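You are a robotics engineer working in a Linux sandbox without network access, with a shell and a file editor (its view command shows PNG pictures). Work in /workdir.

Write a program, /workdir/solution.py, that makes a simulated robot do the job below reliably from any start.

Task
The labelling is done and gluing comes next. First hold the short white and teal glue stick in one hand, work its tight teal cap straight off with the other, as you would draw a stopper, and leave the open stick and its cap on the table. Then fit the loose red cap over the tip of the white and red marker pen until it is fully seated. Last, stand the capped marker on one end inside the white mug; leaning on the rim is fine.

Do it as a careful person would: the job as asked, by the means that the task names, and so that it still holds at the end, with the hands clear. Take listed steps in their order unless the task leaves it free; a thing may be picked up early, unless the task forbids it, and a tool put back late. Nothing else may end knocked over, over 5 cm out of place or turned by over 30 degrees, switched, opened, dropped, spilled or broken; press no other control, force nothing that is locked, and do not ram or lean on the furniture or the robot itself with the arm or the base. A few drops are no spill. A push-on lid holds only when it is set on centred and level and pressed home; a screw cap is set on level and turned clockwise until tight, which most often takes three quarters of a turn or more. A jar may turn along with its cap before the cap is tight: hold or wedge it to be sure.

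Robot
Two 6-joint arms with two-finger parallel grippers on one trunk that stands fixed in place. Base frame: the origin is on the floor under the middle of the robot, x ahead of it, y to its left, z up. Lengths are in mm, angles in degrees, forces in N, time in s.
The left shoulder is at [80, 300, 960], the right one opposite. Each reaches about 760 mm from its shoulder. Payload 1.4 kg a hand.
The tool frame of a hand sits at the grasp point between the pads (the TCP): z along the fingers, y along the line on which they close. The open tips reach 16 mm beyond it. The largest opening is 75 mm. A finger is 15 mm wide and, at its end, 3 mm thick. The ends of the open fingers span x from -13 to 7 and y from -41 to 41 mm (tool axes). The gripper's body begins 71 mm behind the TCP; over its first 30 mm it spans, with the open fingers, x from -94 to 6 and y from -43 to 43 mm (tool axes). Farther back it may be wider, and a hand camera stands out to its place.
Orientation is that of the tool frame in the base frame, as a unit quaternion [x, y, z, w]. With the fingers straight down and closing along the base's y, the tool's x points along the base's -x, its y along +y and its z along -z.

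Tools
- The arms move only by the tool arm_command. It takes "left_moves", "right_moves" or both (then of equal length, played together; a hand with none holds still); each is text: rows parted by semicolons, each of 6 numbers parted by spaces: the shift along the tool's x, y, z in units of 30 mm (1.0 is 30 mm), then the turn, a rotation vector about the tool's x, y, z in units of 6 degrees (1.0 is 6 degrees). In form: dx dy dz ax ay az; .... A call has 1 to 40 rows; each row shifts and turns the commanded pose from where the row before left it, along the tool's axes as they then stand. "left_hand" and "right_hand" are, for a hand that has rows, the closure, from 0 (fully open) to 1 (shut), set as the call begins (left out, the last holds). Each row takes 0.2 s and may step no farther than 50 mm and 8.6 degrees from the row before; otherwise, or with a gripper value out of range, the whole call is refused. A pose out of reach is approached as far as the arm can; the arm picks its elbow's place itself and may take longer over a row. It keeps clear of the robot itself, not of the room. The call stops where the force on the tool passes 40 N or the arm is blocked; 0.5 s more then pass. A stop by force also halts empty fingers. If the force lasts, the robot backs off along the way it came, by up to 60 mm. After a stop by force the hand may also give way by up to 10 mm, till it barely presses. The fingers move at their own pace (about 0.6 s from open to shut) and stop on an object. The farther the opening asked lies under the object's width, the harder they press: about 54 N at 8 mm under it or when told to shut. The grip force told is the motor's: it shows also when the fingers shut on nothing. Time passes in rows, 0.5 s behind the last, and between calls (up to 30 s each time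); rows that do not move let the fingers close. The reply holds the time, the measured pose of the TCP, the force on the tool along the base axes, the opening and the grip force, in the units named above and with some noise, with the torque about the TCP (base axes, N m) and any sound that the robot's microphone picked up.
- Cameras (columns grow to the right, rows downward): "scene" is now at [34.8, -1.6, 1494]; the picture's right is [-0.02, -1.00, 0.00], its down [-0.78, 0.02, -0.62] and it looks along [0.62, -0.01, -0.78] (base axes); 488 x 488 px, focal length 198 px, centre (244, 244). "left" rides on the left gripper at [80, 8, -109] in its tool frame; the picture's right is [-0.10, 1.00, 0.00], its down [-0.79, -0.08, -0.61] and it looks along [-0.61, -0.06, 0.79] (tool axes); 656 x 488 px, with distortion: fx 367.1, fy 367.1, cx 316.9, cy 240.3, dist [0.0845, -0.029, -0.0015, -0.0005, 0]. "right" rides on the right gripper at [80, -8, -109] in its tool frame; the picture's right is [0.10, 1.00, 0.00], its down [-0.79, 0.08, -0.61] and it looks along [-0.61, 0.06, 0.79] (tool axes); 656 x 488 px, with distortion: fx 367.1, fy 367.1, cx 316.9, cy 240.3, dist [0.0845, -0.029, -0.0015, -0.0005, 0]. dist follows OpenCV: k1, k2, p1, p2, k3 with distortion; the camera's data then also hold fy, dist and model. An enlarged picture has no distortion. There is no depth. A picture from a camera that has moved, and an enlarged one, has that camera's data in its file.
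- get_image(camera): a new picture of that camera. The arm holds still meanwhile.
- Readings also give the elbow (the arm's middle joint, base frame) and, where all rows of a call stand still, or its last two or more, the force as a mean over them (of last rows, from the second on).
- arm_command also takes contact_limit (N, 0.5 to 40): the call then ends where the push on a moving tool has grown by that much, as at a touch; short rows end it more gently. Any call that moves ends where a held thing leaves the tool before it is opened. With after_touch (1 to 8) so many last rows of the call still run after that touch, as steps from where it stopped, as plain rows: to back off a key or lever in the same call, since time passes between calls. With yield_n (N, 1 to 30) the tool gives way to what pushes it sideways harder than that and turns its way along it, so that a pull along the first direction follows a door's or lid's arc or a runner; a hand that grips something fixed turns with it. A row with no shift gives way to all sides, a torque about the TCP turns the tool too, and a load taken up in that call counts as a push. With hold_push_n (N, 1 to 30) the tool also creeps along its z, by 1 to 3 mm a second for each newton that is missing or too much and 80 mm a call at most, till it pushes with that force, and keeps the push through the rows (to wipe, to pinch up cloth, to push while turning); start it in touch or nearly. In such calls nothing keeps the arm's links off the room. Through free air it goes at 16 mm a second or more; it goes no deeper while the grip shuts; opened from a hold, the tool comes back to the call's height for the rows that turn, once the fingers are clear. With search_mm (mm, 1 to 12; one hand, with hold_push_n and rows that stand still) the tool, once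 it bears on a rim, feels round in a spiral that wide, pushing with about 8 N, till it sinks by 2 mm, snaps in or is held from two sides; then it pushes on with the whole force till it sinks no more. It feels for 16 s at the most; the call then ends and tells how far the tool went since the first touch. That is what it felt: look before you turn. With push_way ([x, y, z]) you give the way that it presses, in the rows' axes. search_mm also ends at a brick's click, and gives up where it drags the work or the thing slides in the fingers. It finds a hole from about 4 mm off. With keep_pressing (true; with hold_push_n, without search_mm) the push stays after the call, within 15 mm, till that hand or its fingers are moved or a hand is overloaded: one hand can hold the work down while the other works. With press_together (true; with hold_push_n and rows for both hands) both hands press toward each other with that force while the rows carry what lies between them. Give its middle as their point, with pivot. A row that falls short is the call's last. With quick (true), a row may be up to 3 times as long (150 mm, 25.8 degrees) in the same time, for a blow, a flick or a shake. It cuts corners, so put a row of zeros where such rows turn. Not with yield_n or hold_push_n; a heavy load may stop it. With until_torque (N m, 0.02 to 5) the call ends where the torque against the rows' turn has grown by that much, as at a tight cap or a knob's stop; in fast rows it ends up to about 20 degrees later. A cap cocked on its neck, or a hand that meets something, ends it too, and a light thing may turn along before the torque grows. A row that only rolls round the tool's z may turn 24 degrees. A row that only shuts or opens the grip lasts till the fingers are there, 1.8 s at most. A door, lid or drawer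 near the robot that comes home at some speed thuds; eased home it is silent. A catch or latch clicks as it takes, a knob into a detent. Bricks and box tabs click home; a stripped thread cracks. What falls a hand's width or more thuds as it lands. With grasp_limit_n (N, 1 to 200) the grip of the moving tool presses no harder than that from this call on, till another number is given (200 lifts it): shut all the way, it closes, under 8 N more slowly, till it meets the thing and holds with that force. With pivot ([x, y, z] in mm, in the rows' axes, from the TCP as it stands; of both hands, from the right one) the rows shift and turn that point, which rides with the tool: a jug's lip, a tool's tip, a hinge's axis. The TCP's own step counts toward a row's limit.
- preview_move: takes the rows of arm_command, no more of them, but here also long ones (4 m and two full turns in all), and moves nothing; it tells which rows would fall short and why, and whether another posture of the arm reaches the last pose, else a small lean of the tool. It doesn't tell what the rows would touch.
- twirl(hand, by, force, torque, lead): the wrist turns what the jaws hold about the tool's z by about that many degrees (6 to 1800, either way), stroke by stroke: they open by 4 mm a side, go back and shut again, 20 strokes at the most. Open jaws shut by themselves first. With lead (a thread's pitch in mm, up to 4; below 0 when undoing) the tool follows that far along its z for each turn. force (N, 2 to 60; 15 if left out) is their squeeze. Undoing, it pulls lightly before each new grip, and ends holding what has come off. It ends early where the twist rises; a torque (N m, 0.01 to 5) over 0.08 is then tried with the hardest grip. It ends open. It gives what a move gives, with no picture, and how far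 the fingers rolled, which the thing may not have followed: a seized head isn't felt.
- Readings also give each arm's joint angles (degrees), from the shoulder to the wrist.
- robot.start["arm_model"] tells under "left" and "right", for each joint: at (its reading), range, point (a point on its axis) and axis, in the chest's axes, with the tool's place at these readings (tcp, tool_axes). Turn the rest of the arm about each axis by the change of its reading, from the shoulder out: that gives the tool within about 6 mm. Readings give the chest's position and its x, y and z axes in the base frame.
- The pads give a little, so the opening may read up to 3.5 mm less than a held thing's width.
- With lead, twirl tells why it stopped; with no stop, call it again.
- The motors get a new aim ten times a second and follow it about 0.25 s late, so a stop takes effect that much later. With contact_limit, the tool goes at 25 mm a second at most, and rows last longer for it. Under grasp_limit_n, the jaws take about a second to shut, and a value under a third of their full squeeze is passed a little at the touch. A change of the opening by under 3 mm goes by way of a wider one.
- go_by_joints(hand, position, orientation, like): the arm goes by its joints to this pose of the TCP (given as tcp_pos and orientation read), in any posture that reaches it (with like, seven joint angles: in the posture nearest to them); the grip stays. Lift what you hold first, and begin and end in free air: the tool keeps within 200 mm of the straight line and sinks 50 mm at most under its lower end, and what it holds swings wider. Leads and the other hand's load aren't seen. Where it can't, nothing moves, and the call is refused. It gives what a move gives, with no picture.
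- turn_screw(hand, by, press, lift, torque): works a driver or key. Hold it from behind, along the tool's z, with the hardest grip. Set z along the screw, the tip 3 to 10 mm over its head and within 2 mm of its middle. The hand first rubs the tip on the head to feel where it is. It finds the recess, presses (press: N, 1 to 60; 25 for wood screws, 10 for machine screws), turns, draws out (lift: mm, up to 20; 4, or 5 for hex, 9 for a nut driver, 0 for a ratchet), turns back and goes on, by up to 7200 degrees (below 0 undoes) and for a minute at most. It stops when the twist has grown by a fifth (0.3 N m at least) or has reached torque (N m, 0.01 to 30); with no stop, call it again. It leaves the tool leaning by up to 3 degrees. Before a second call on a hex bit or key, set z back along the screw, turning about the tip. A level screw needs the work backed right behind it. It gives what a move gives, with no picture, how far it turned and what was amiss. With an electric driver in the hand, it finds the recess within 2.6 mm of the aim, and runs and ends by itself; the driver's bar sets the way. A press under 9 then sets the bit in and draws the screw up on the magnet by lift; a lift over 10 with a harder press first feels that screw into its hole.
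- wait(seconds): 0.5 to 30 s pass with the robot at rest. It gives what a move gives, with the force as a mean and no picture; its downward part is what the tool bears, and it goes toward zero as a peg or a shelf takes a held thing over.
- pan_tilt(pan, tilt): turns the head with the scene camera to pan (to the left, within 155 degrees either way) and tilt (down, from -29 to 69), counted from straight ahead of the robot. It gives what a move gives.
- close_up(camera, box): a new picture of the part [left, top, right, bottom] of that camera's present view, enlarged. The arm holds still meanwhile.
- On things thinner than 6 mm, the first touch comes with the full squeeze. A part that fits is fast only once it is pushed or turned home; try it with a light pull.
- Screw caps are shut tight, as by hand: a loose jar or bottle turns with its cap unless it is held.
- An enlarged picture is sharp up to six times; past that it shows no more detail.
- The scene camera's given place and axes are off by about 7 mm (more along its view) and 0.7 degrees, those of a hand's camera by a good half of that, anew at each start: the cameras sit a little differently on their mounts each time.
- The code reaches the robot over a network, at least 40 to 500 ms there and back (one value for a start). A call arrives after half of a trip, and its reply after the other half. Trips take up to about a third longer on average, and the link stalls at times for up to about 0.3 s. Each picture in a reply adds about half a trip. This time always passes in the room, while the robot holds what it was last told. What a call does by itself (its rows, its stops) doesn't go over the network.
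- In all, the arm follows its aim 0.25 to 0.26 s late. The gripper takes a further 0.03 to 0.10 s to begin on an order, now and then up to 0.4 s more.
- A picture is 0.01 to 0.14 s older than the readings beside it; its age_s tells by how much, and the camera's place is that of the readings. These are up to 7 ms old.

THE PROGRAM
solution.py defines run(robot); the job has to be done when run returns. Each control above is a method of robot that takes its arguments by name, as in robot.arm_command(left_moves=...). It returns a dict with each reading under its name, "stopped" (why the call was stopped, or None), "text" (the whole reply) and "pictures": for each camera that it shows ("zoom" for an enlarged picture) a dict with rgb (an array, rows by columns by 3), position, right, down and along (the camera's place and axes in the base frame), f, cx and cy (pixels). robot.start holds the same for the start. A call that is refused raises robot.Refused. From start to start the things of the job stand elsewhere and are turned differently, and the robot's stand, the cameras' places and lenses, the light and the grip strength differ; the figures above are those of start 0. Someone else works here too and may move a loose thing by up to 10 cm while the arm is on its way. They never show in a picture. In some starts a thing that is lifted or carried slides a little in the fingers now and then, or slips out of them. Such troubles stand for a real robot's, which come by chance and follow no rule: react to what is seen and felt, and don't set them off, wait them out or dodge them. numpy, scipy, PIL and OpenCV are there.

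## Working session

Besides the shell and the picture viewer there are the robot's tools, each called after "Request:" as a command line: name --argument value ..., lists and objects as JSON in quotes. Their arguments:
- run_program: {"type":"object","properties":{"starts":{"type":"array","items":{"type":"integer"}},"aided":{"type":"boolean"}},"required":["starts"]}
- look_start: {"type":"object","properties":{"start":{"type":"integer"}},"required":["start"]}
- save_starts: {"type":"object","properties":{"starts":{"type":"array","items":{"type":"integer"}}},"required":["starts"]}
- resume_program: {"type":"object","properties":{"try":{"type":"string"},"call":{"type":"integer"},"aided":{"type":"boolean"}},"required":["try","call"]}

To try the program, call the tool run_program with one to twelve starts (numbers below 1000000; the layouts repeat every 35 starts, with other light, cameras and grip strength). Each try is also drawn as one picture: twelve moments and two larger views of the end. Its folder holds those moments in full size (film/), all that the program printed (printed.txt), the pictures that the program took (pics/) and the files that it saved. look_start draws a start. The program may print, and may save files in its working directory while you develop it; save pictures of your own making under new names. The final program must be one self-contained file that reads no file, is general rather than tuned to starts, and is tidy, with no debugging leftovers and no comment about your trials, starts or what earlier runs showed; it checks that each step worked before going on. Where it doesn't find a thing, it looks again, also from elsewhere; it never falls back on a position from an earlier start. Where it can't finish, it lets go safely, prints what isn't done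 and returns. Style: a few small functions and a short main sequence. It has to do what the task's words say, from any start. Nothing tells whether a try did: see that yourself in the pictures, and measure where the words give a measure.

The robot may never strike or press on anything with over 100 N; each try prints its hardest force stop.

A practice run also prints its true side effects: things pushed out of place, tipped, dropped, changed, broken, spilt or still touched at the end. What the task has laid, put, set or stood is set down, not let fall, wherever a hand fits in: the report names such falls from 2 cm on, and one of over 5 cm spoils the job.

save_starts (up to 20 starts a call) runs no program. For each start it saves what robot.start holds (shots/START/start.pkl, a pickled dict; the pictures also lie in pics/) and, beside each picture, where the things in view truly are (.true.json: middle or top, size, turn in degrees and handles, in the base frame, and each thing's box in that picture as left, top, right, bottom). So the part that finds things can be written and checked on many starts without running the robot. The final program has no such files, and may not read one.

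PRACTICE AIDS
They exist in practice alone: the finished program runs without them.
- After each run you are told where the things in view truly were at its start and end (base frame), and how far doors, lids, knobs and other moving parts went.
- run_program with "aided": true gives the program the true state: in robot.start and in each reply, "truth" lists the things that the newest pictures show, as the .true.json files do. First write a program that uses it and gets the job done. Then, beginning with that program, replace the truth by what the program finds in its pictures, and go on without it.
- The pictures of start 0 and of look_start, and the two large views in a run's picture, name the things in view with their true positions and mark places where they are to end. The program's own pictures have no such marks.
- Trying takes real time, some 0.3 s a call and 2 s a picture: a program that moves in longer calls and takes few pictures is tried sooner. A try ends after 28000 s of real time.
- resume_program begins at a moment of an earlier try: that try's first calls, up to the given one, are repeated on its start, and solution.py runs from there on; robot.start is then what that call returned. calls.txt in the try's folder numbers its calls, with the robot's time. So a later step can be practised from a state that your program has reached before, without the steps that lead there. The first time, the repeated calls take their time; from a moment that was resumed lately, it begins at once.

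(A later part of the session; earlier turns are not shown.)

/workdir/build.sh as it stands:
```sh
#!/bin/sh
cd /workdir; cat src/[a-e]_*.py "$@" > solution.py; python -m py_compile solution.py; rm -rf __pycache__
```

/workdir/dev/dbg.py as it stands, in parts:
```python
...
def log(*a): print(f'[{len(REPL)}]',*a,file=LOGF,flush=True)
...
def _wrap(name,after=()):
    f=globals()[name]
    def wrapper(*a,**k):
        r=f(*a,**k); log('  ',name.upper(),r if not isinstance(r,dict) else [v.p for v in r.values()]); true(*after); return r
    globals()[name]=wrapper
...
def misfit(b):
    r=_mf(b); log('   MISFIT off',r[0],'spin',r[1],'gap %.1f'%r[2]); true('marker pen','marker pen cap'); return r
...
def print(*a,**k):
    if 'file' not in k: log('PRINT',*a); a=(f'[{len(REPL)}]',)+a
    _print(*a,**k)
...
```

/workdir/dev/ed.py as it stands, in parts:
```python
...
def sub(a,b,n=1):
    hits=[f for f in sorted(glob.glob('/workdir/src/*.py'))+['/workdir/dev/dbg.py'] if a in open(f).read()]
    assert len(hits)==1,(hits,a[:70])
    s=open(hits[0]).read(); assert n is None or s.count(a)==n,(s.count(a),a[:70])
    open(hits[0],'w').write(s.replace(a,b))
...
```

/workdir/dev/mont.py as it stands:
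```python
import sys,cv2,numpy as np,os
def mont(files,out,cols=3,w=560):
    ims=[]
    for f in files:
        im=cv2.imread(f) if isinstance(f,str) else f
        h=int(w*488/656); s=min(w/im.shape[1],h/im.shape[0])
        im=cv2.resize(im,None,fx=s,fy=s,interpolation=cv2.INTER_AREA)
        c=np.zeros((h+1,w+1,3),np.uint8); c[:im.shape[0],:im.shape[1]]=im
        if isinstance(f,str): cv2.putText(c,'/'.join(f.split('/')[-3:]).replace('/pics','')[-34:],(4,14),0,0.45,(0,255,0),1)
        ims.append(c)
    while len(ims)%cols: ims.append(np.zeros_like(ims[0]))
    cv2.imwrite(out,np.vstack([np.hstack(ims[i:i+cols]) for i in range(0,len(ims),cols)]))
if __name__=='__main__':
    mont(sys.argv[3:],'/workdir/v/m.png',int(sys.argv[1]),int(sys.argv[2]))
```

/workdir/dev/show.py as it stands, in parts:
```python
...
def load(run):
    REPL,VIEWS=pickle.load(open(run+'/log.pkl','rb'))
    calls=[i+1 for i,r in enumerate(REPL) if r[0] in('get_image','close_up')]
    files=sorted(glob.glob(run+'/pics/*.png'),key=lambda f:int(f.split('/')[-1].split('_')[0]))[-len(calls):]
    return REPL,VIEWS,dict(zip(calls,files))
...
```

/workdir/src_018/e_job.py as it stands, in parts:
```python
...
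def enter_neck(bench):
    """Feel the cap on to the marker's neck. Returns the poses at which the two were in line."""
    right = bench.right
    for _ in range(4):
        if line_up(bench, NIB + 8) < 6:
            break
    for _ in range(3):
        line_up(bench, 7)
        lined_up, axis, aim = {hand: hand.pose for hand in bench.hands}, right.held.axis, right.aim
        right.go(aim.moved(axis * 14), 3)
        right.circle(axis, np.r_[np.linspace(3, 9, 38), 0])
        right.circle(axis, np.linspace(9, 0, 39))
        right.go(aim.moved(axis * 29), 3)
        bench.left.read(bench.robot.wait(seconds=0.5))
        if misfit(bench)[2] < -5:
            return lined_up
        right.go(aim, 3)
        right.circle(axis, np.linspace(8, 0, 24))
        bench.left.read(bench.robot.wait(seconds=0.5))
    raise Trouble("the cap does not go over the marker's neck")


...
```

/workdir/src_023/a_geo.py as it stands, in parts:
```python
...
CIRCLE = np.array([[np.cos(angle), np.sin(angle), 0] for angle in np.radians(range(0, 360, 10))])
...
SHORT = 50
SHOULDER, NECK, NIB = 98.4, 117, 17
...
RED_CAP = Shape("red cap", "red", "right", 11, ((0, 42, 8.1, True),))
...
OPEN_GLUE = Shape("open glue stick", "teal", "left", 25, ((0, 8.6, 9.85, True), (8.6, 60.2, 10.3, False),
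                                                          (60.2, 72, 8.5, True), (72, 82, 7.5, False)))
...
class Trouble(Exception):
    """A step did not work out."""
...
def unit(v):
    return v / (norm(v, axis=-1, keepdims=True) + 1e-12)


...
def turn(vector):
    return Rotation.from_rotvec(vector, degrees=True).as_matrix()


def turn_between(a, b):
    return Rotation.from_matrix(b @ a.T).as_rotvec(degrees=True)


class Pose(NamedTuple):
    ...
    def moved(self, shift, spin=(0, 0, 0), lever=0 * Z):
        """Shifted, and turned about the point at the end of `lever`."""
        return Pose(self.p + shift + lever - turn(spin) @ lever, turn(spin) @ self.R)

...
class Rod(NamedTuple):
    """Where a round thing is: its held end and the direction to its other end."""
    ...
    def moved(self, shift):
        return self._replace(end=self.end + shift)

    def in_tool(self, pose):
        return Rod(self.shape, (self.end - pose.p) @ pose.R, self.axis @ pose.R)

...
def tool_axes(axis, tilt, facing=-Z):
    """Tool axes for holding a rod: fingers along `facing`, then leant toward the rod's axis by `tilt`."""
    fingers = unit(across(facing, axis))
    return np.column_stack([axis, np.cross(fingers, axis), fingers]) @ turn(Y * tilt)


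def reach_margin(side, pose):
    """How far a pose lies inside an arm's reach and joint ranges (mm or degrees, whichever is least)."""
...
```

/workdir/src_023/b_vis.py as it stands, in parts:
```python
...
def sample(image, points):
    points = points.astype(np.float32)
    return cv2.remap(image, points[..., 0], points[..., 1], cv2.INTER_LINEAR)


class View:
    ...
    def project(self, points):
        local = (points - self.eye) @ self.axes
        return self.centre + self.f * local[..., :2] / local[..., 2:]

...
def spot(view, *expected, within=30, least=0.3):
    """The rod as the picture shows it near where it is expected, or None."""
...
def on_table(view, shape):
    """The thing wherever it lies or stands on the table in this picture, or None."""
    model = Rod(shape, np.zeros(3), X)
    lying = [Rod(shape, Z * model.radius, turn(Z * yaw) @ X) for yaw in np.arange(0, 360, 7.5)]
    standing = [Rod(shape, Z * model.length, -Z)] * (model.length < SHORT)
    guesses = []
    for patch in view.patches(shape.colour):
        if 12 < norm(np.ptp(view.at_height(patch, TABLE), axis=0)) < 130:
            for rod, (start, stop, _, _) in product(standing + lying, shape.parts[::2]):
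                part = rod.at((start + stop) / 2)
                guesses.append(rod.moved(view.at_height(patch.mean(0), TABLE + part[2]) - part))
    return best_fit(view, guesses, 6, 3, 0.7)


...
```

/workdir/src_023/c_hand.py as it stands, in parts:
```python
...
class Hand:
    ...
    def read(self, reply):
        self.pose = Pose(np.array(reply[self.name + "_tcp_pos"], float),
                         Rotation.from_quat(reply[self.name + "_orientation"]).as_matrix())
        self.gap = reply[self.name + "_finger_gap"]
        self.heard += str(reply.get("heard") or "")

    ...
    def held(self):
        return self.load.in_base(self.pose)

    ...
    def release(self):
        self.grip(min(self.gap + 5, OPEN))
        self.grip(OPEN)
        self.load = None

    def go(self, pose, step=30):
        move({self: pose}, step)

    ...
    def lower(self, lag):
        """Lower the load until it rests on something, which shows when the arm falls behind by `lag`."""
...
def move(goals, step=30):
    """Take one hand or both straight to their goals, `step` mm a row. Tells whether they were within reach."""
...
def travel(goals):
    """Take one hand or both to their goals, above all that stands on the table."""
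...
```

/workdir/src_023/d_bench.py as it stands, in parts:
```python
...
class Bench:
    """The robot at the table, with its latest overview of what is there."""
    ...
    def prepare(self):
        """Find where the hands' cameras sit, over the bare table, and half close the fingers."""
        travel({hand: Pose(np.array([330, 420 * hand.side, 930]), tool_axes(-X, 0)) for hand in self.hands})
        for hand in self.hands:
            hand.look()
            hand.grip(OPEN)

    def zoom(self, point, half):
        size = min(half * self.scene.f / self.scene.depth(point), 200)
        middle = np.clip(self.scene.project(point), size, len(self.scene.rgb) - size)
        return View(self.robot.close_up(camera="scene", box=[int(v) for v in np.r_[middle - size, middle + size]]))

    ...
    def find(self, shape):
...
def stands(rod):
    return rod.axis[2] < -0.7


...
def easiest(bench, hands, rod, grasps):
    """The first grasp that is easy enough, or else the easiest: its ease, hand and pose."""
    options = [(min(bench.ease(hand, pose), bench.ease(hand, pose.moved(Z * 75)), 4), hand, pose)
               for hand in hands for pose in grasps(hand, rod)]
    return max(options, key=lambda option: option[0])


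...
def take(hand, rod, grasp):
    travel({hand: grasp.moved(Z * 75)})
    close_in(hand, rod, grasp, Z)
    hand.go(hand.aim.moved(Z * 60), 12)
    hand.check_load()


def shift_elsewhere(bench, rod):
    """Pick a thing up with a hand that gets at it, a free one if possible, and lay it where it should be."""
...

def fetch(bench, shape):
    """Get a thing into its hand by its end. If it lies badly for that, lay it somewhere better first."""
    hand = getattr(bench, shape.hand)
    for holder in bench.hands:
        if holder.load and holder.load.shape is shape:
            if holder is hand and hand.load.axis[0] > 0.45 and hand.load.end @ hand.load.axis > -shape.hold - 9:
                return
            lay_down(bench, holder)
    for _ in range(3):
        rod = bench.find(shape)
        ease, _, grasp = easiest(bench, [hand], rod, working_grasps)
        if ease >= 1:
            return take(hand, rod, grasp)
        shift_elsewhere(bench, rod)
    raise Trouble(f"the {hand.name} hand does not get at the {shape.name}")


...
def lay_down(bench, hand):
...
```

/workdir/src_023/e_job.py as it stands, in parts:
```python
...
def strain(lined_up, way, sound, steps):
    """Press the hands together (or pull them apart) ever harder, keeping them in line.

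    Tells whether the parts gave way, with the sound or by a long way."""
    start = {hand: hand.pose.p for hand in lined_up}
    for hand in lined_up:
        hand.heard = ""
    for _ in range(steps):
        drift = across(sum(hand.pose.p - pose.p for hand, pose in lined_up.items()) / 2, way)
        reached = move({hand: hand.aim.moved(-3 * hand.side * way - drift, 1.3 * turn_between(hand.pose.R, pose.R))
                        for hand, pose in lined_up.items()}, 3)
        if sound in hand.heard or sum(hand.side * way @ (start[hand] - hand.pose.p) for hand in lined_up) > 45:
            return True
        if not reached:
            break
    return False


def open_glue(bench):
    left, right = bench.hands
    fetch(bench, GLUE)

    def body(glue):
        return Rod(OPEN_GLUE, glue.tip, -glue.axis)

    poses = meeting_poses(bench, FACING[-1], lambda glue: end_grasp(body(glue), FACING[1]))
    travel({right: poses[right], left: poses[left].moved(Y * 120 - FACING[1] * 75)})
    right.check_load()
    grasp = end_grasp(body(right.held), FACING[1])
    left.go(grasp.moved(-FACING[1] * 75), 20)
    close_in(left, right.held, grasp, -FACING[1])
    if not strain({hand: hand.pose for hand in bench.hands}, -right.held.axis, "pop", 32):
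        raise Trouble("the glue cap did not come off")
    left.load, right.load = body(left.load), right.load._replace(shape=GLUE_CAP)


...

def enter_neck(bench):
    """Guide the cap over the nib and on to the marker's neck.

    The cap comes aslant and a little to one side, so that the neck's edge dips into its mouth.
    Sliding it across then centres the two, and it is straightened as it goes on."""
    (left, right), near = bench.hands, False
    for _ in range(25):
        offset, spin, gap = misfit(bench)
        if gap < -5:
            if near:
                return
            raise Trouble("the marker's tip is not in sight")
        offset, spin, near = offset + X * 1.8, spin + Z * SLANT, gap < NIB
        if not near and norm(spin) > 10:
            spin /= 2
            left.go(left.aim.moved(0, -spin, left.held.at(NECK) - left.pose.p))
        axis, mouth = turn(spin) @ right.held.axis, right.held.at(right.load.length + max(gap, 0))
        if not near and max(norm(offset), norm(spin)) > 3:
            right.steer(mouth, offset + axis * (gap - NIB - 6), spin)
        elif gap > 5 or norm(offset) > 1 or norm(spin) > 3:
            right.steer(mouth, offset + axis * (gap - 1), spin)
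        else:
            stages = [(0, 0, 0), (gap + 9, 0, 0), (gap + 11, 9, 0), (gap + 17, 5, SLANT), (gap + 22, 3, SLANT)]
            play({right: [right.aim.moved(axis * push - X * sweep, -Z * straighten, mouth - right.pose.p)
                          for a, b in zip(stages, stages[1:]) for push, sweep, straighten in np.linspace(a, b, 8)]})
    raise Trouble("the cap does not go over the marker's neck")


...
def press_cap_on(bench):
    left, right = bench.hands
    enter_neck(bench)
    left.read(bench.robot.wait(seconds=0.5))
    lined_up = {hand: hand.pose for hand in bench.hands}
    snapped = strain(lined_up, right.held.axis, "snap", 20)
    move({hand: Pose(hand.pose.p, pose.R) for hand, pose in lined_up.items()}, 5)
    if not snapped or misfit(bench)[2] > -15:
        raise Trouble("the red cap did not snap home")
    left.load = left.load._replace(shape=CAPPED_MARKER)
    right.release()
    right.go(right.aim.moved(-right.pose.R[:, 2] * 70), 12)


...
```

```bash
cd /workdir && cat dev/tr.sh; ls runs | tail -12; dev/tr.sh 023_start7 180 300 'MISFIT|STEER|STRAIN|PRINT' | cut -c1-200
```

```text
#!/bin/sh
# tr.sh RUN FROM TO [regex]
awk -F'[][]' -v a=$2 -v b=$3 '$2>=a && $2<=b' /workdir/runs/$1/trace.txt | grep -E "${4:-.}" | sed 's/<attempt//; s/, /,/g; s/  */ /g' | cut -c1-165
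021_start7
021_start9
022_start0
022_start11
022_start13
022_start24
022_start29
022_start7
023_start13
023_start29
023_start46
023_start7
[204] MISFIT off [-1.11 0.11 9.9 ] spin [12.42 0.03 8.33] gap 66.4
[213] STEER [-4.86 42.95 14.11] calls 8 left [0.09 0.21 0.45] lead [1.43 1.86 7.65] L [519.7,24.2,855.0]
[216] MISFIT off [-4.46 0.12 -7.65] spin [-2.01 0.53 -8.42] gap 20.9
[231] STEER [-2.43 -1.96 -7.78] calls 15 left [-1.54 -0.05 -1.46] lead [-1.45 -0.39 -5.01] L [520.3,24.1,855.2]
[234] MISFIT off [-2.81 -0.26 -0.82] spin [ 0.48 0.45 -6.85] gap 21.9
[249] STEER [-3.3 20.47 0.59] calls 15 left [ 0.6 0.15 -1.34] lead [1.36 2.89 4.45] L [523.7,22.0,864.0]
[252] MISFIT off [ 1.18 -0.63 10.46] spin [-5.58 -0.07 -7.84] gap -0.6
[262] STEER [ 3.13 -2.22 10.5 ] calls 10 left [ 0.39 0.46 -0.07] lead [ 1.33 8.5 24.8 ] L [525.1,20.3,869.5]
[265] MISFIT off [ 1.3 0.52 10.56] spin [-0.7 -0.31 -6.36] gap 1.4
[273] STEER [ 3.06 0.92 10.54] calls 8 left [ 0.61 -0.12 0.3 ] lead [-0.7 9.59 23.75] L [528.1,18.4,877.7]
[276] MISFIT off [ 1.87 0.72 10.18] spin [-2.53 -0.62 -7.04] gap -1.1
[291] STEER [ 3.87 -1.36 10.38] calls 15 left [ 0.21 -0.21 0.97] lead [-0.58 9.48 26.15] L [530.5,17.5,884.9]
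[294] MISFIT off [ 2.08 1.3 10.04] spin [-0.9 -0.91 -7.57] gap -7.1
```

```bash
cd /workdir && cat dev/resume.py; cat dev/show.py; cat dev/ed.py
```

```text
"""resume.py 'code' RUN:CALL ...  -> solution.py that restores the hands' state (picked by the clock) and runs code"""
import sys,pickle,os,re,subprocess,numpy as np
from scipy.spatial.transform import Rotation as Ro
S={}
for a in sys.argv[2:]:
    run,c=a.split(':'); c=int(c); run='runs/'+run; REPL,VIEWS=pickle.load(open(run+'/log.pkl','rb')); r=REPL[c-1][2]
    if os.path.exists(run+'/states.pkl'): st=pickle.load(open(run+'/states.pkl','rb'))[c]
    else:
        L=[l for l in open(run+'/trace.txt') if l[0]=='[' and int(l[1:l.index(']')])<=c]; st={}
        num=lambda s:[float(x) for x in re.findall(r'-?\d+\.\d*',s)]
        for n in('left','right'):
            m=num([l for l in L if ' mv '+n[0] in l][-1]); ld=[l for l in L if 'LOAD '+n in l][-1]; v=num(ld)
            R=Ro.from_rotvec(m[6:9],degrees=True).as_matrix()@Ro.from_quat(r[n+'_orientation']).as_matrix()
            k,eye,axes=[x for x in VIEWS if REPL[x[0]-1][1].get('camera')==n][0][:3]; q=REPL[k-2][2]; Q=Ro.from_quat(q[n+'_orientation']).as_matrix()
            st[n]=dict(aim=[np.add(m[:3],m[3:6]).tolist(),R.tolist()],mount=[((eye-q[n+'_tcp_pos'])@Q).tolist(),(Q.T@axes).tolist()],load=[ld.split(n+' ')[1].split(' [')[0],v[:3],v[3:6]])
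    S[tuple(r['left_tcp_pos']+r['right_tcp_pos']+[r['clock']])]=st
open('dev/_res.py','w').write(f'''
_S={S!r}
def _run(robot):
    bench=Bench.__new__(Bench); bench.robot=robot
    bench.hands=bench.left,bench.right=left,right=Hand(robot,"left",1),Hand(robot,"right",-1)
    bench.scene=View(robot.get_image(camera="scene")); r=robot.start; bench.homes={{}}
    st=_S[min(_S,key=lambda k:norm(np.array(k)-np.r_[r['left_tcp_pos'],r['right_tcp_pos'],r['clock']]))]
    shapes={{s.name:s for s in globals().values() if isinstance(s,Shape)}}
    for h in bench.hands:
        s=st[h.name]; h.aim=Pose(*map(np.array,s['aim'])); h.mount=Pose(*map(np.array,s['mount']))
        h.load=s['load'] and Rod(shapes[s['load'][0]],*map(np.array,s['load'][1:]))
'''+''.join('    '+l+'\n' for l in sys.argv[1].split('\n')))
subprocess.run(['./build.sh','dev/dbg.py','dev/_res.py'])
"""show.py RUN [calls...] : pictures with fitted outlines"""
import sys,pickle,glob,json
exec(open('src/a_geo.py').read()); exec(open('src/b_vis.py').read())
from mont import mont
def load(run):
    REPL,VIEWS=pickle.load(open(run+'/log.pkl','rb'))
    calls=[i+1 for i,r in enumerate(REPL) if r[0] in('get_image','close_up')]
    files=sorted(glob.glob(run+'/pics/*.png'),key=lambda f:int(f.split('/')[-1].split('_')[0]))[-len(calls):]
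    return REPL,VIEWS,dict(zip(calls,files))
def view(f):
    d=json.load(open(f[:-4]+'.json')); d['rgb']=cv2.imread(f)[...,::-1]
    return View({'pictures':{'x':d}})
def picture(run,c,VIEWS,F,mark=True):
    v=view(F[c]); im=np.clip(v.rgb[...,::-1]*1.4,0,255).astype(np.uint8).copy(); txt=f"{run.split('/')[-1]} [{c}]"
    for k,eye,axes,shape,end,axis,s in VIEWS:
        if k!=c or not mark: continue
        v.eye,v.axes=eye,axes; txt+=' %.2f'%s
        for x,y in outline(v,Rod(Shape(*shape),end,axis))[1]:
            if 0<=x<im.shape[1]-1 and 0<=y<im.shape[0]-1: im[int(round(y)),int(round(x))]=(0,255,255)
    cv2.putText(im,txt,(6,20),0,0.6,(0,255,0),2)
    return im
if __name__=='__main__':
    ims=[]
    for a in sys.argv[1:]:
        if not a.lstrip('-').isdigit(): run=a; REPL,VIEWS,F=load(run); continue
        for c in ([int(a)] if int(a)>0 else list(F)[int(a):]): ims.append(picture(run,c,VIEWS,F))
    n=len(ims); cols=min(n,3 if n<=6 else 4 if n<=16 else 5); mont(ims,'v/m.png',cols,min(656,1800//cols))
import glob
def sub(a,b,n=1):
    hits=[f for f in sorted(glob.glob('/workdir/src/*.py'))+['/workdir/dev/dbg.py'] if a in open(f).read()]
    assert len(hits)==1,(hits,a[:70])
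    s=open(hits[0]).read(); assert n is None or s.count(a)==n,(s.count(a),a[:70])
    open(hits[0],'w').write(s.replace(a,b))
def block(start,stop,new):
    hits=[f for f in sorted(glob.glob('/workdir/src/*.py')) if start in open(f).read()]
    assert len(hits)==1,(hits,start)
    s=open(hits[0]).read(); a=s.index(start); b=s.index(stop,a+1) if stop else len(s)
    open(hits[0],'w').write(s[:a]+new+s[b:])
```

```bash
cd /workdir && export PYTHONPATH=$PYTHONPATH:dev && python dev/show.py runs/023_start7 215 216 233 234 251 252
```

```text
(no output)
```

View /workdir/v/m.png

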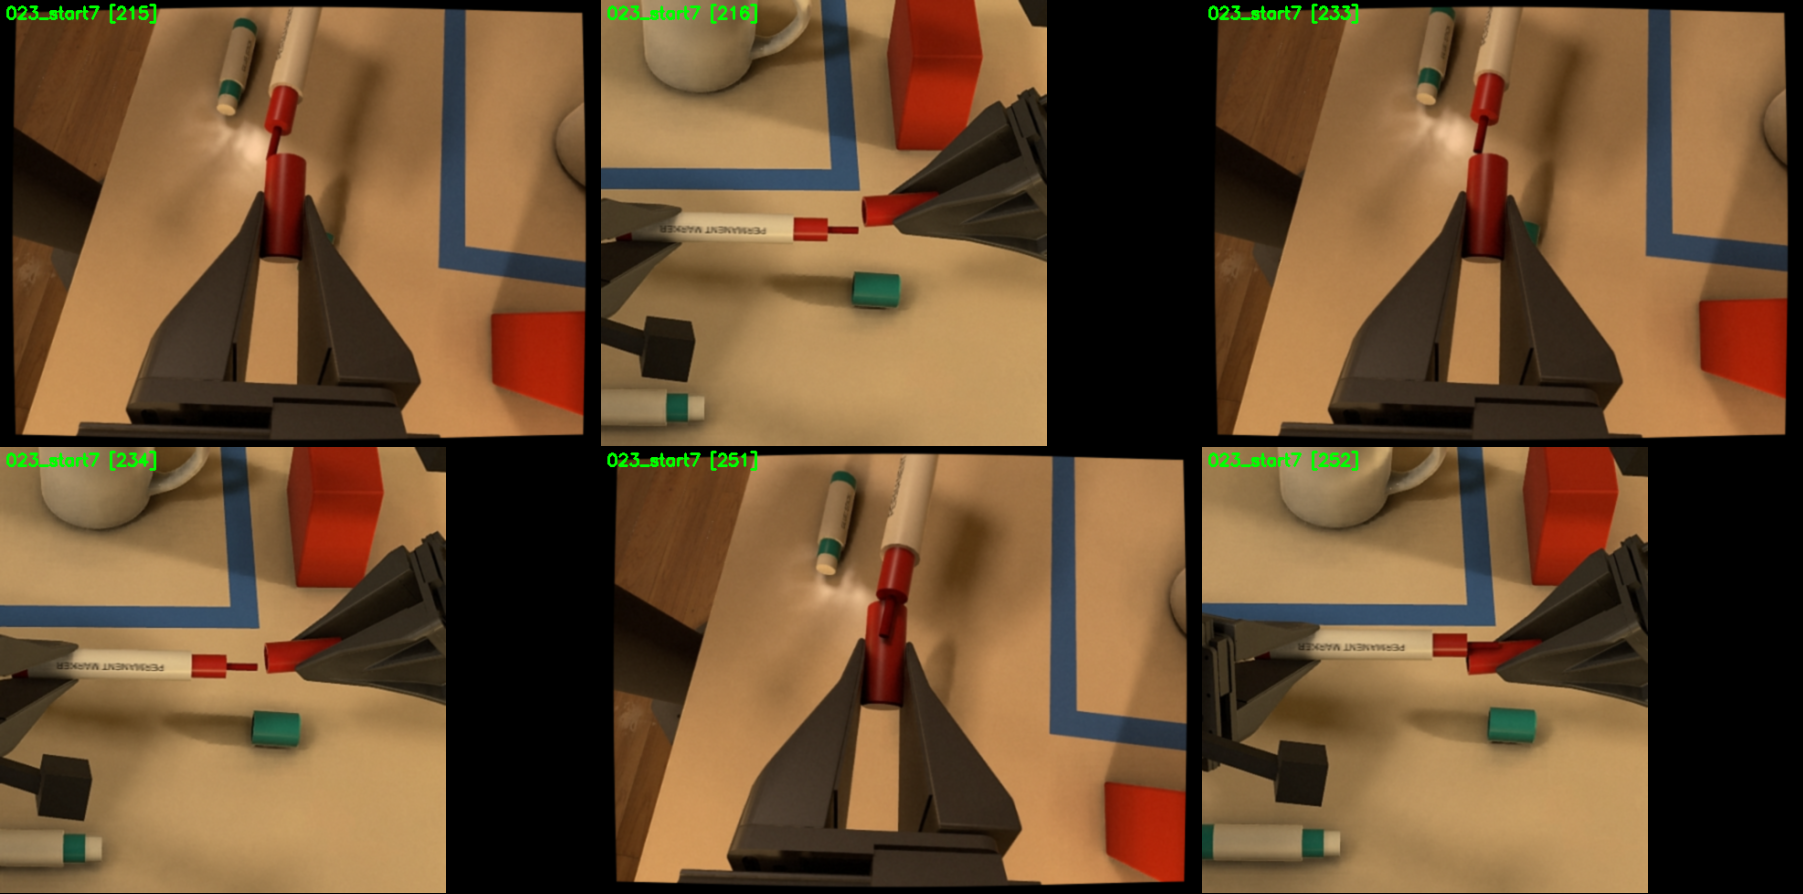

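```bash
cd /workdir && cat > dev/steps.py <<'E'
"""steps.py RUN FROM TO : the right cap's mouth per call"""
import sys,pickle,numpy as np
from scipy.spatial.transform import Rotation as Ro
np.set_printoptions(precision=1,suppress=True)
run='runs/'+sys.argv[1]; REPL,_=pickle.load(open(run+'/log.pkl','rb')); S=pickle.load(open(run+'/states.pkl','rb'))
a,b=map(int,sys.argv[2:4]); m0=None
for c in range(a,b+1):
    r=REPL[c-1][2]
    if 'right_tcp_pos' not in r: continue
    R=Ro.from_quat(r['right_orientation']).as_matrix(); ld=S[c]['right']['load']
    m=np.array(r['right_tcp_pos'])+R@(np.array(ld[1])+42*np.array(ld[2])); m0=m if m0 is None else m0
    print(c,REPL[c-1][0][:4],m-m0,'lead',np.array(S[c]['right']['aim'][0])-r['right_tcp_pos'],'L',r['left_tcp_pos'],r['right_joint angles'])
E
python dev/steps.py 023_start7 232 249
```

```text
232 wait [0. 0. 0.] lead [-1.4 -0.4 -5. ] L [520.3, 24.1, 855.2] [3.5, 58.2, 0.0, 67.6, 57.1, 38.2, 85.1]
235 arm_ [ -6.5   4.6 -10.2] lead [1.8 1.  5.8] L [520.3, 24.1, 855.2] [4.1, 58.3, 0.0, 69.8, 55.2, 38.2, 86.2]
236 arm_ [-5.4  8.7 -8.1] lead [4.  2.9 9.5] L [521.3, 24.0, 856.6] [4.6, 58.1, 0.0, 69.3, 55.4, 38.5, 87.2]
237 arm_ [-2.6 12.9 -5.3] lead [ 3.3  4.8 12. ] L [521.5, 23.8, 858.1] [5.1, 58.1, 0.0, 68.8, 54.7, 38.4, 87.7]
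238 arm_ [-1.7 18.1 -3.6] lead [ 1.9  5.6 16.2] L [522.3, 23.5, 859.2] [5.7, 57.8, 0.0, 68.7, 54.2, 38.5, 89.0]
239 arm_ [-0.7 18.9  0.4] lead [-0.7  7.1 16.4] L [523.3, 23.1, 861.7] [5.9, 57.1, 0.0, 68.9, 54.0, 38.9, 89.6]
240 arm_ [-2.4 21.3  0.1] lead [-1.4  6.4 16.2] L [523.1, 22.9, 861.8] [6.1, 56.9, 0.0, 69.6, 53.1, 38.5, 89.5]
241 arm_ [-4.2 21.   0.9] lead [-0.6  5.8 16.1] L [522.5, 22.0, 862.0] [6.1, 56.5, 0.0, 70.3, 53.1, 38.5, 89.5]
242 arm_ [-4.5 21.   0.7] lead [ 0.6  5.2 16.1] L [522.6, 22.1, 862.0] [6.1, 56.5, 0.0, 70.4, 53.1, 38.5, 89.5]
243 arm_ [-4.6 21.   1. ] lead [ 1.9  4.7 15.9] L [522.7, 22.0, 862.2] [6.1, 56.4, 0.0, 70.4, 53.2, 38.5, 89.4]
244 arm_ [-4.  20.9  2.1] lead [ 2.5  4.2 14.5] L [522.9, 21.9, 863.3] [6.1, 56.4, 0.0, 70.1, 53.3, 38.5, 89.4]
245 arm_ [-3.1 20.9  3.2] lead [ 2.3  3.8 12. ] L [523.8, 21.9, 864.5] [6.1, 56.5, 0.0, 69.8, 53.5, 38.5, 89.2]
246 arm_ [-3.1 20.7  3.1] lead [2.  3.5 9.7] L [523.9, 21.9, 864.5] [6.0, 56.5, 0.0, 69.8, 53.5, 38.5, 89.1]
247 arm_ [-2.8 20.9  2.9] lead [1.6 3.1 7.5] L [523.9, 21.9, 864.6] [6.1, 56.5, 0.0, 69.7, 53.3, 38.5, 89.0]
248 arm_ [-2.7 20.8  2.7] lead [1.  2.8 5.6] L [523.9, 21.9, 864.5] [6.0, 56.5, 0.0, 69.7, 53.2, 38.5, 88.8]
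249 arm_ [-3.8 20.4  1.6] lead [1.4 2.9 4.5] L [523.7, 22.0, 864.0] [5.9, 57.2, 0.0, 69.6, 53.4, 37.4, 88.3]
```

```bash
cd /workdir && export PYTHONPATH=$PYTHONPATH:dev && cat > /tmp/p.py <<'E'
exec(open('src/a_geo.py').read())
np.set_printoptions(precision=2,suppress=True)
eye=np.array([35,0,1494.]); res=[]
def placing(load,rod,facing=-Z):
    R = tool_axes(rod.axis, 0, facing) @ tool_axes(load.axis, 0, Z).T
    return Pose(rod.end - R @ load.end, R)
for x,y,z,yaw,el in product(range(260,520,40),range(-300,-40,50),(900,940),range(90,200,15),range(0,60,10)):
    ax=turn(Z*yaw)@turn(-Y*el)@X; p=np.array([x,y,z]); m=[]
    for t in (30,48):
        a=turn(-Y*t)@X; load=Rod(RED_CAP,-a*11+Z*5,a)
        m.append(reach_margin(-1,placing(load,Rod(RED_CAP,p,ax))))
    if m[0]>10: res.append((ax@unit(eye-p),x,y,z,yaw,el,np.round(m,0),ax))
for r in sorted(res,key=lambda r:-r[0])[:8]: print(r)
print()
for r in [r for r in sorted(res,key=lambda r:-r[0]) if r[6][1]>5][:8]: print(r)
E
python /tmp/p.py; grep -n "" runs/023_start13/trace.txt | grep -E "LOAD" | cut -c1-120
```

```text
(np.float64(0.8763519926112097), 260, -200, 900, 90, 50, array([ 13., -24.]), array([0.  , 0.64, 0.77]))
(np.float64(0.8713441501135261), 260, -50, 900, 120, 50, array([ 12., -59.]), array([-0.32,  0.56,  0.77]))
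(np.float64(0.8576047777341659), 300, -200, 900, 90, 50, array([ 10., -35.]), array([0.  , 0.64, 0.77]))
(np.float64(0.8528008565022274), 300, -100, 900, 105, 50, array([ 11., -63.]), array([-0.17,  0.62,  0.77]))
(np.float64(0.8527136760199546), 300, -100, 940, 105, 50, array([ 11., -66.]), array([-0.17,  0.62,  0.77]))
(np.float64(0.8410569412067112), 340, -100, 900, 105, 50, array([ 11., -68.]), array([-0.17,  0.62,  0.77]))
(np.float64(0.8398999844838113), 260, -250, 900, 90, 40, array([10., -7.]), array([0.  , 0.77, 0.64]))
(np.float64(0.8309945266751044), 260, -100, 900, 120, 40, array([ 14., -16.]), array([-0.38,  0.66,  0.64]))

(np.float64(0.7245917909296278), 260, -150, 900, 105, 30, array([29., 13.]), array([-0.22,  0.84,  0.5 ]))
(np.float64(0.7219071191239956), 300, -150, 900, 105, 30, array([25.,  7.]), array([-0.22,  0.84,  0.5 ]))
(np.float64(0.7140348828942393), 260, -200, 940, 90, 30, array([19.,  8.]), array([0.  , 0.87, 0.5 ]))
(np.float64(0.7060892532614866), 260, -200, 900, 90, 30, array([24., 17.]), array([0.  , 0.87, 0.5 ]))
(np.float64(0.6970580594675247), 300, -200, 940, 90, 30, array([21.,  7.]), array([0.  , 0.87, 0.5 ]))
(np.float64(0.6909843558402776), 300, -200, 900, 90, 30, array([31., 15.]), array([0.  , 0.87, 0.5 ]))
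(np.float64(0.6886611695595649), 300, -50, 900, 120, 30, array([26.,  8.]), array([-0.43,  0.75,  0.5 ]))
(np.float64(0.6865073382102611), 260, -50, 940, 120, 30, array([26., 13.]), array([-0.43,  0.75,  0.5 ]))
26:[35]    LOAD right glue stick [-15.84  -0.02   1.57] [0.85 0.   0.52] gap 20.0 held mid [482.12  14.97 768.62]
29:[38]    LOAD right glue stick [-15.13   0.13   0.  ] [ 0.85 -0.    0.53] gap 20.0 held mid [472.43  10.78 809.39]
38:[43]    LOAD right glue stick [-15.51  -0.2    0.68] [0.85 0.   0.53] gap 20.0 held mid [491.43 -46.17 864.24]
50:[60]    LOAD left glue stick [49.66 -1.19 39.42] [-0.85  0.02 -0.53] gap 19.8 held mid [503.09 -45.04 844.23]
85:[77]    LOAD left open glue stick [-22.78   0.16  -9.58] [ 0.83 -0.    0.56] gap 19.8 held mid [441.45 375.27 912.78]
89:[81]    LOAD left open glue stick [-22.64   0.27  -9.82] [ 0.82 -0.    0.57] gap 19.8 held mid [402.69  60.65 791.38]
108:[97]    LOAD right glue cap [-15.51  -0.2    0.68] [0.85 0.   0.53] gap 20.0 held mid [ 441.84 -389.86  909.36]
111:[99]    LOAD right glue cap [-15.51  -0.2    0.68] [0.85 0.   0.53] gap 20.0 held mid [485.12 -40.3  794.44]
142:[131]    LOAD left red cap [-7.36  0.   -8.17] [0.66 0.01 0.75] gap 16.1 held mid [557.3  146.48 759.1 ]
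144:[132]    LOAD left red cap [-7.36  0.   -8.17] [0.66 0.01 0.75] gap 16.1 held mid [551.24 147.79 804.9 ]
152:[135]    LOAD left red cap [-7.36  0.   -8.17] [0.66 0.01 0.75] gap 16.1 held mid [440.62 379.21 916.67]
155:[137]    LOAD left red cap [-7.36  0.   -8.17] [0.66 0.01 0.75] gap 16.1 held mid [ 401.   -121.64  808.1 ]
192:[175]    LOAD right red cap [-7.36  0.   -8.17] [ 0.66 -0.    0.75] gap 15.9 held mid [ 401.23 -132.43  784.8 ]
194:[176]    LOAD right red cap [-7.36  0.   -8.17] [ 0.66 -0.    0.75] gap 15.9 held mid [ 396.83 -134.83  834.3 ]
217:[199]    LOAD left marker [-24.43   0.59  -8.02] [ 0.82 -0.01  0.57] gap 15.6 held mid [485.53 155.47 762.62]
220:[202]    LOAD left marker [-30.02  -0.66  -0.97] [0.9  0.01 0.44] gap 15.9 held mid [482.63 159.05 805.26]
229:[207]    LOAD left marker [-26.25  -0.01  -5.68] [ 0.84 -0.    0.54] gap 15.9 held mid [492.17  42.31 862.29]
230:[207]    LOAD right red cap [-7.36  0.   -8.17] [ 0.66 -0.    0.75] gap 15.9 held mid [ 492.85 -147.2   864.82]
289:[291]    LOAD left capped marker [-25.25   0.1   -6.94] [ 0.83 -0.    0.56] gap 15.9 held mid [446.89 346.65 907.27]
293:[295]    LOAD left capped marker [-24.75   0.83 -12.5 ] [ 0.83 -0.    0.55] gap 15.9 held mid [798.08 212.35 959.07]
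```

```bash
cd /workdir && export PYTHONPATH=$PYTHONPATH:dev && cat > /tmp/e.py <<'E'
from ed import *
sub('''        offset, spin, gap = misfit(bench)
        if gap < -5:
''','''        offset, spin, gap = misfit(bench)
        if gap < NIB and norm(offset) > 7:  # The nib has passed beside the mouth.
            right.go(right.aim.moved(right.held.axis * (gap - NIB - 12)), 5)
            continue
        if gap < -5:
''')
sub('''    start = {hand: hand.pose.p for hand in lined_up}
    for hand in lined_up:
        hand.heard = ""
    for _ in range(steps):
        drift''','''    start = {hand: hand.pose.p for hand in lined_up}
    for _ in range(steps):
        given = sum(hand.side * way @ (start[hand] - hand.pose.p) for hand in lined_up)
        if given > 45 or any(sound in hand.heard for hand in lined_up):
            return True
        drift''')
sub('''        reached = move({hand: hand.aim.moved(-3 * hand.side * way - drift, 1.3 * turn_between(hand.pose.R, pose.R))
                        for hand, pose in lined_up.items()}, 3)
        if sound in hand.heard or sum(hand.side * way @ (start[hand] - hand.pose.p) for hand in lined_up) > 45:
            return True
        if not reached:
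            break
''','''        if not move({hand: hand.aim.moved(-3 * hand.side * way - drift, 1.3 * turn_between(hand.pose.R, pose.R))
                     for hand, pose in lined_up.items()}, 3):
            break
''')
sub('''    if not strain({hand: hand.pose for hand in bench.hands}, -right.held.axis, "pop", 32):''',
'''    left.heard = right.heard = ""
    if not strain({hand: hand.pose for hand in bench.hands}, -right.held.axis, "pop", 33):''')
sub('''    enter_neck(bench)
    left.read(bench.robot.wait(seconds=0.5))
    lined_up = {hand: hand.pose for hand in bench.hands}
    snapped = strain(lined_up, right.held.axis, "snap", 20)
''','''    left.heard = right.heard = ""
    enter_neck(bench)
    left.read(bench.robot.wait(seconds=0.5))
    lined_up = {hand: hand.pose for hand in bench.hands}
    strain(lined_up, right.held.axis, "snap", 20)
''')
sub('''    if not snapped or misfit''','''    if "snap" not in right.heard or misfit''')
sub('''    def in_tool(self, pose):''','''    def reversed(self):
        return Rod(self.shape, self.tip, -self.axis)

    def in_tool(self, pose):''')
sub('''        return Rod(OPEN_GLUE, glue.tip, -glue.axis)''','''        return glue.reversed()._replace(shape=OPEN_GLUE)''')
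sub('''    """The thing wherever it lies or stands on the table in this picture, or None."""
    model = Rod(shape, np.zeros(3), X)
    lying = [Rod(shape, Z * model.radius, turn(Z * yaw) @ X) for yaw in np.arange(0, 360, 7.5)]
    standing = [Rod(shape, Z * model.length, -Z)] * (model.length < SHORT)
''','''    """The thing wherever it lies or stands on the table in this picture, or None.

    A cap's ends look alike, so a lying one is taken to point to the left or toward the robot."""
    model = Rod(shape, np.zeros(3), X)
    is_cap = model.length < SHORT
    lying = [Rod(shape, Z * model.radius, turn(Z * yaw) @ X) for yaw in np.arange(45, 225 if is_cap else 405, 7.5)]
    standing = [Rod(shape, Z * model.length, -Z)] * is_cap
''')
sub('''def fetch(bench, shape):''','''def shows_mouth(bench, hand):
    """Turn the free end of a cap toward the scene camera, and tell whether it is hollow."""
    travel({hand: hand.placing(Rod(hand.load.shape, np.array([300, -170, 900]), unit(np.array([-2, 8, 5]))))})
    view = bench.zoom(hand.held.middle, 100)
    cap = spot(view, hand.held, within=50)
    if not cap:
        raise Trouble(f"the {hand.load.shape.name} does not show in the {hand.name} hand")
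    ring = CIRCLE @ tool_axes(cap.axis, 0).T[::-1]
    shades = sample(view.rgb[..., 0], view.project(cap.tip + np.arange(1, cap.radius - 0.5)[:, None, None] * ring))
    return np.percentile(shades, 15) < 0.75 * np.percentile(shades, 90)


def fetch(bench, shape):''')
sub('''    for _ in range(3):
        rod = bench.find(shape)
        ease, _, grasp = easiest(bench, [hand], rod, working_grasps)
        if ease >= 1:
            return take(hand, rod, grasp)
        shift_elsewhere(bench, rod)
''','''    for _ in range(4):
        rod = bench.find(shape)
        ease, _, grasp = easiest(bench, [hand], rod, working_grasps)
        if ease < 1:
            shift_elsewhere(bench, rod)
            continue
        take(hand, rod, grasp)
        if shape is not RED_CAP or stands(rod) or shows_mouth(bench, hand):
            return
        hand.load = hand.load.reversed()
        lay_down(bench, hand)
''')
E
python /tmp/e.py && cat > dev/t_mouth.py <<'E'

_wrap('shows_mouth',('marker pen cap',))
def _run(robot):
    bench=Bench(robot); right=bench.right; bench.prepare()
    fetch(bench,RED_CAP); print('standing', shows_mouth(bench,right))
    travel({right: right.placing(Rod(RED_CAP,np.array([330,-200,790]),unit(np.array([-0.3,1,-0.2]))))})
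    right.lower(8); right.release(); right.go(right.aim.moved(Z*60),12)
    for i in range(2):
        rod=bench.find(RED_CAP); ease,_,grasp=easiest(bench,[right],rod,working_grasps); take(right,rod,grasp)
        print('lying',i,round(ease),shows_mouth(bench,right))
        if i==0: right.load=right.load.reversed()
        lay_down(bench,right)
E
./build.sh dev/dbg.py dev/t_mouth.py
```

```text
(no output)
```

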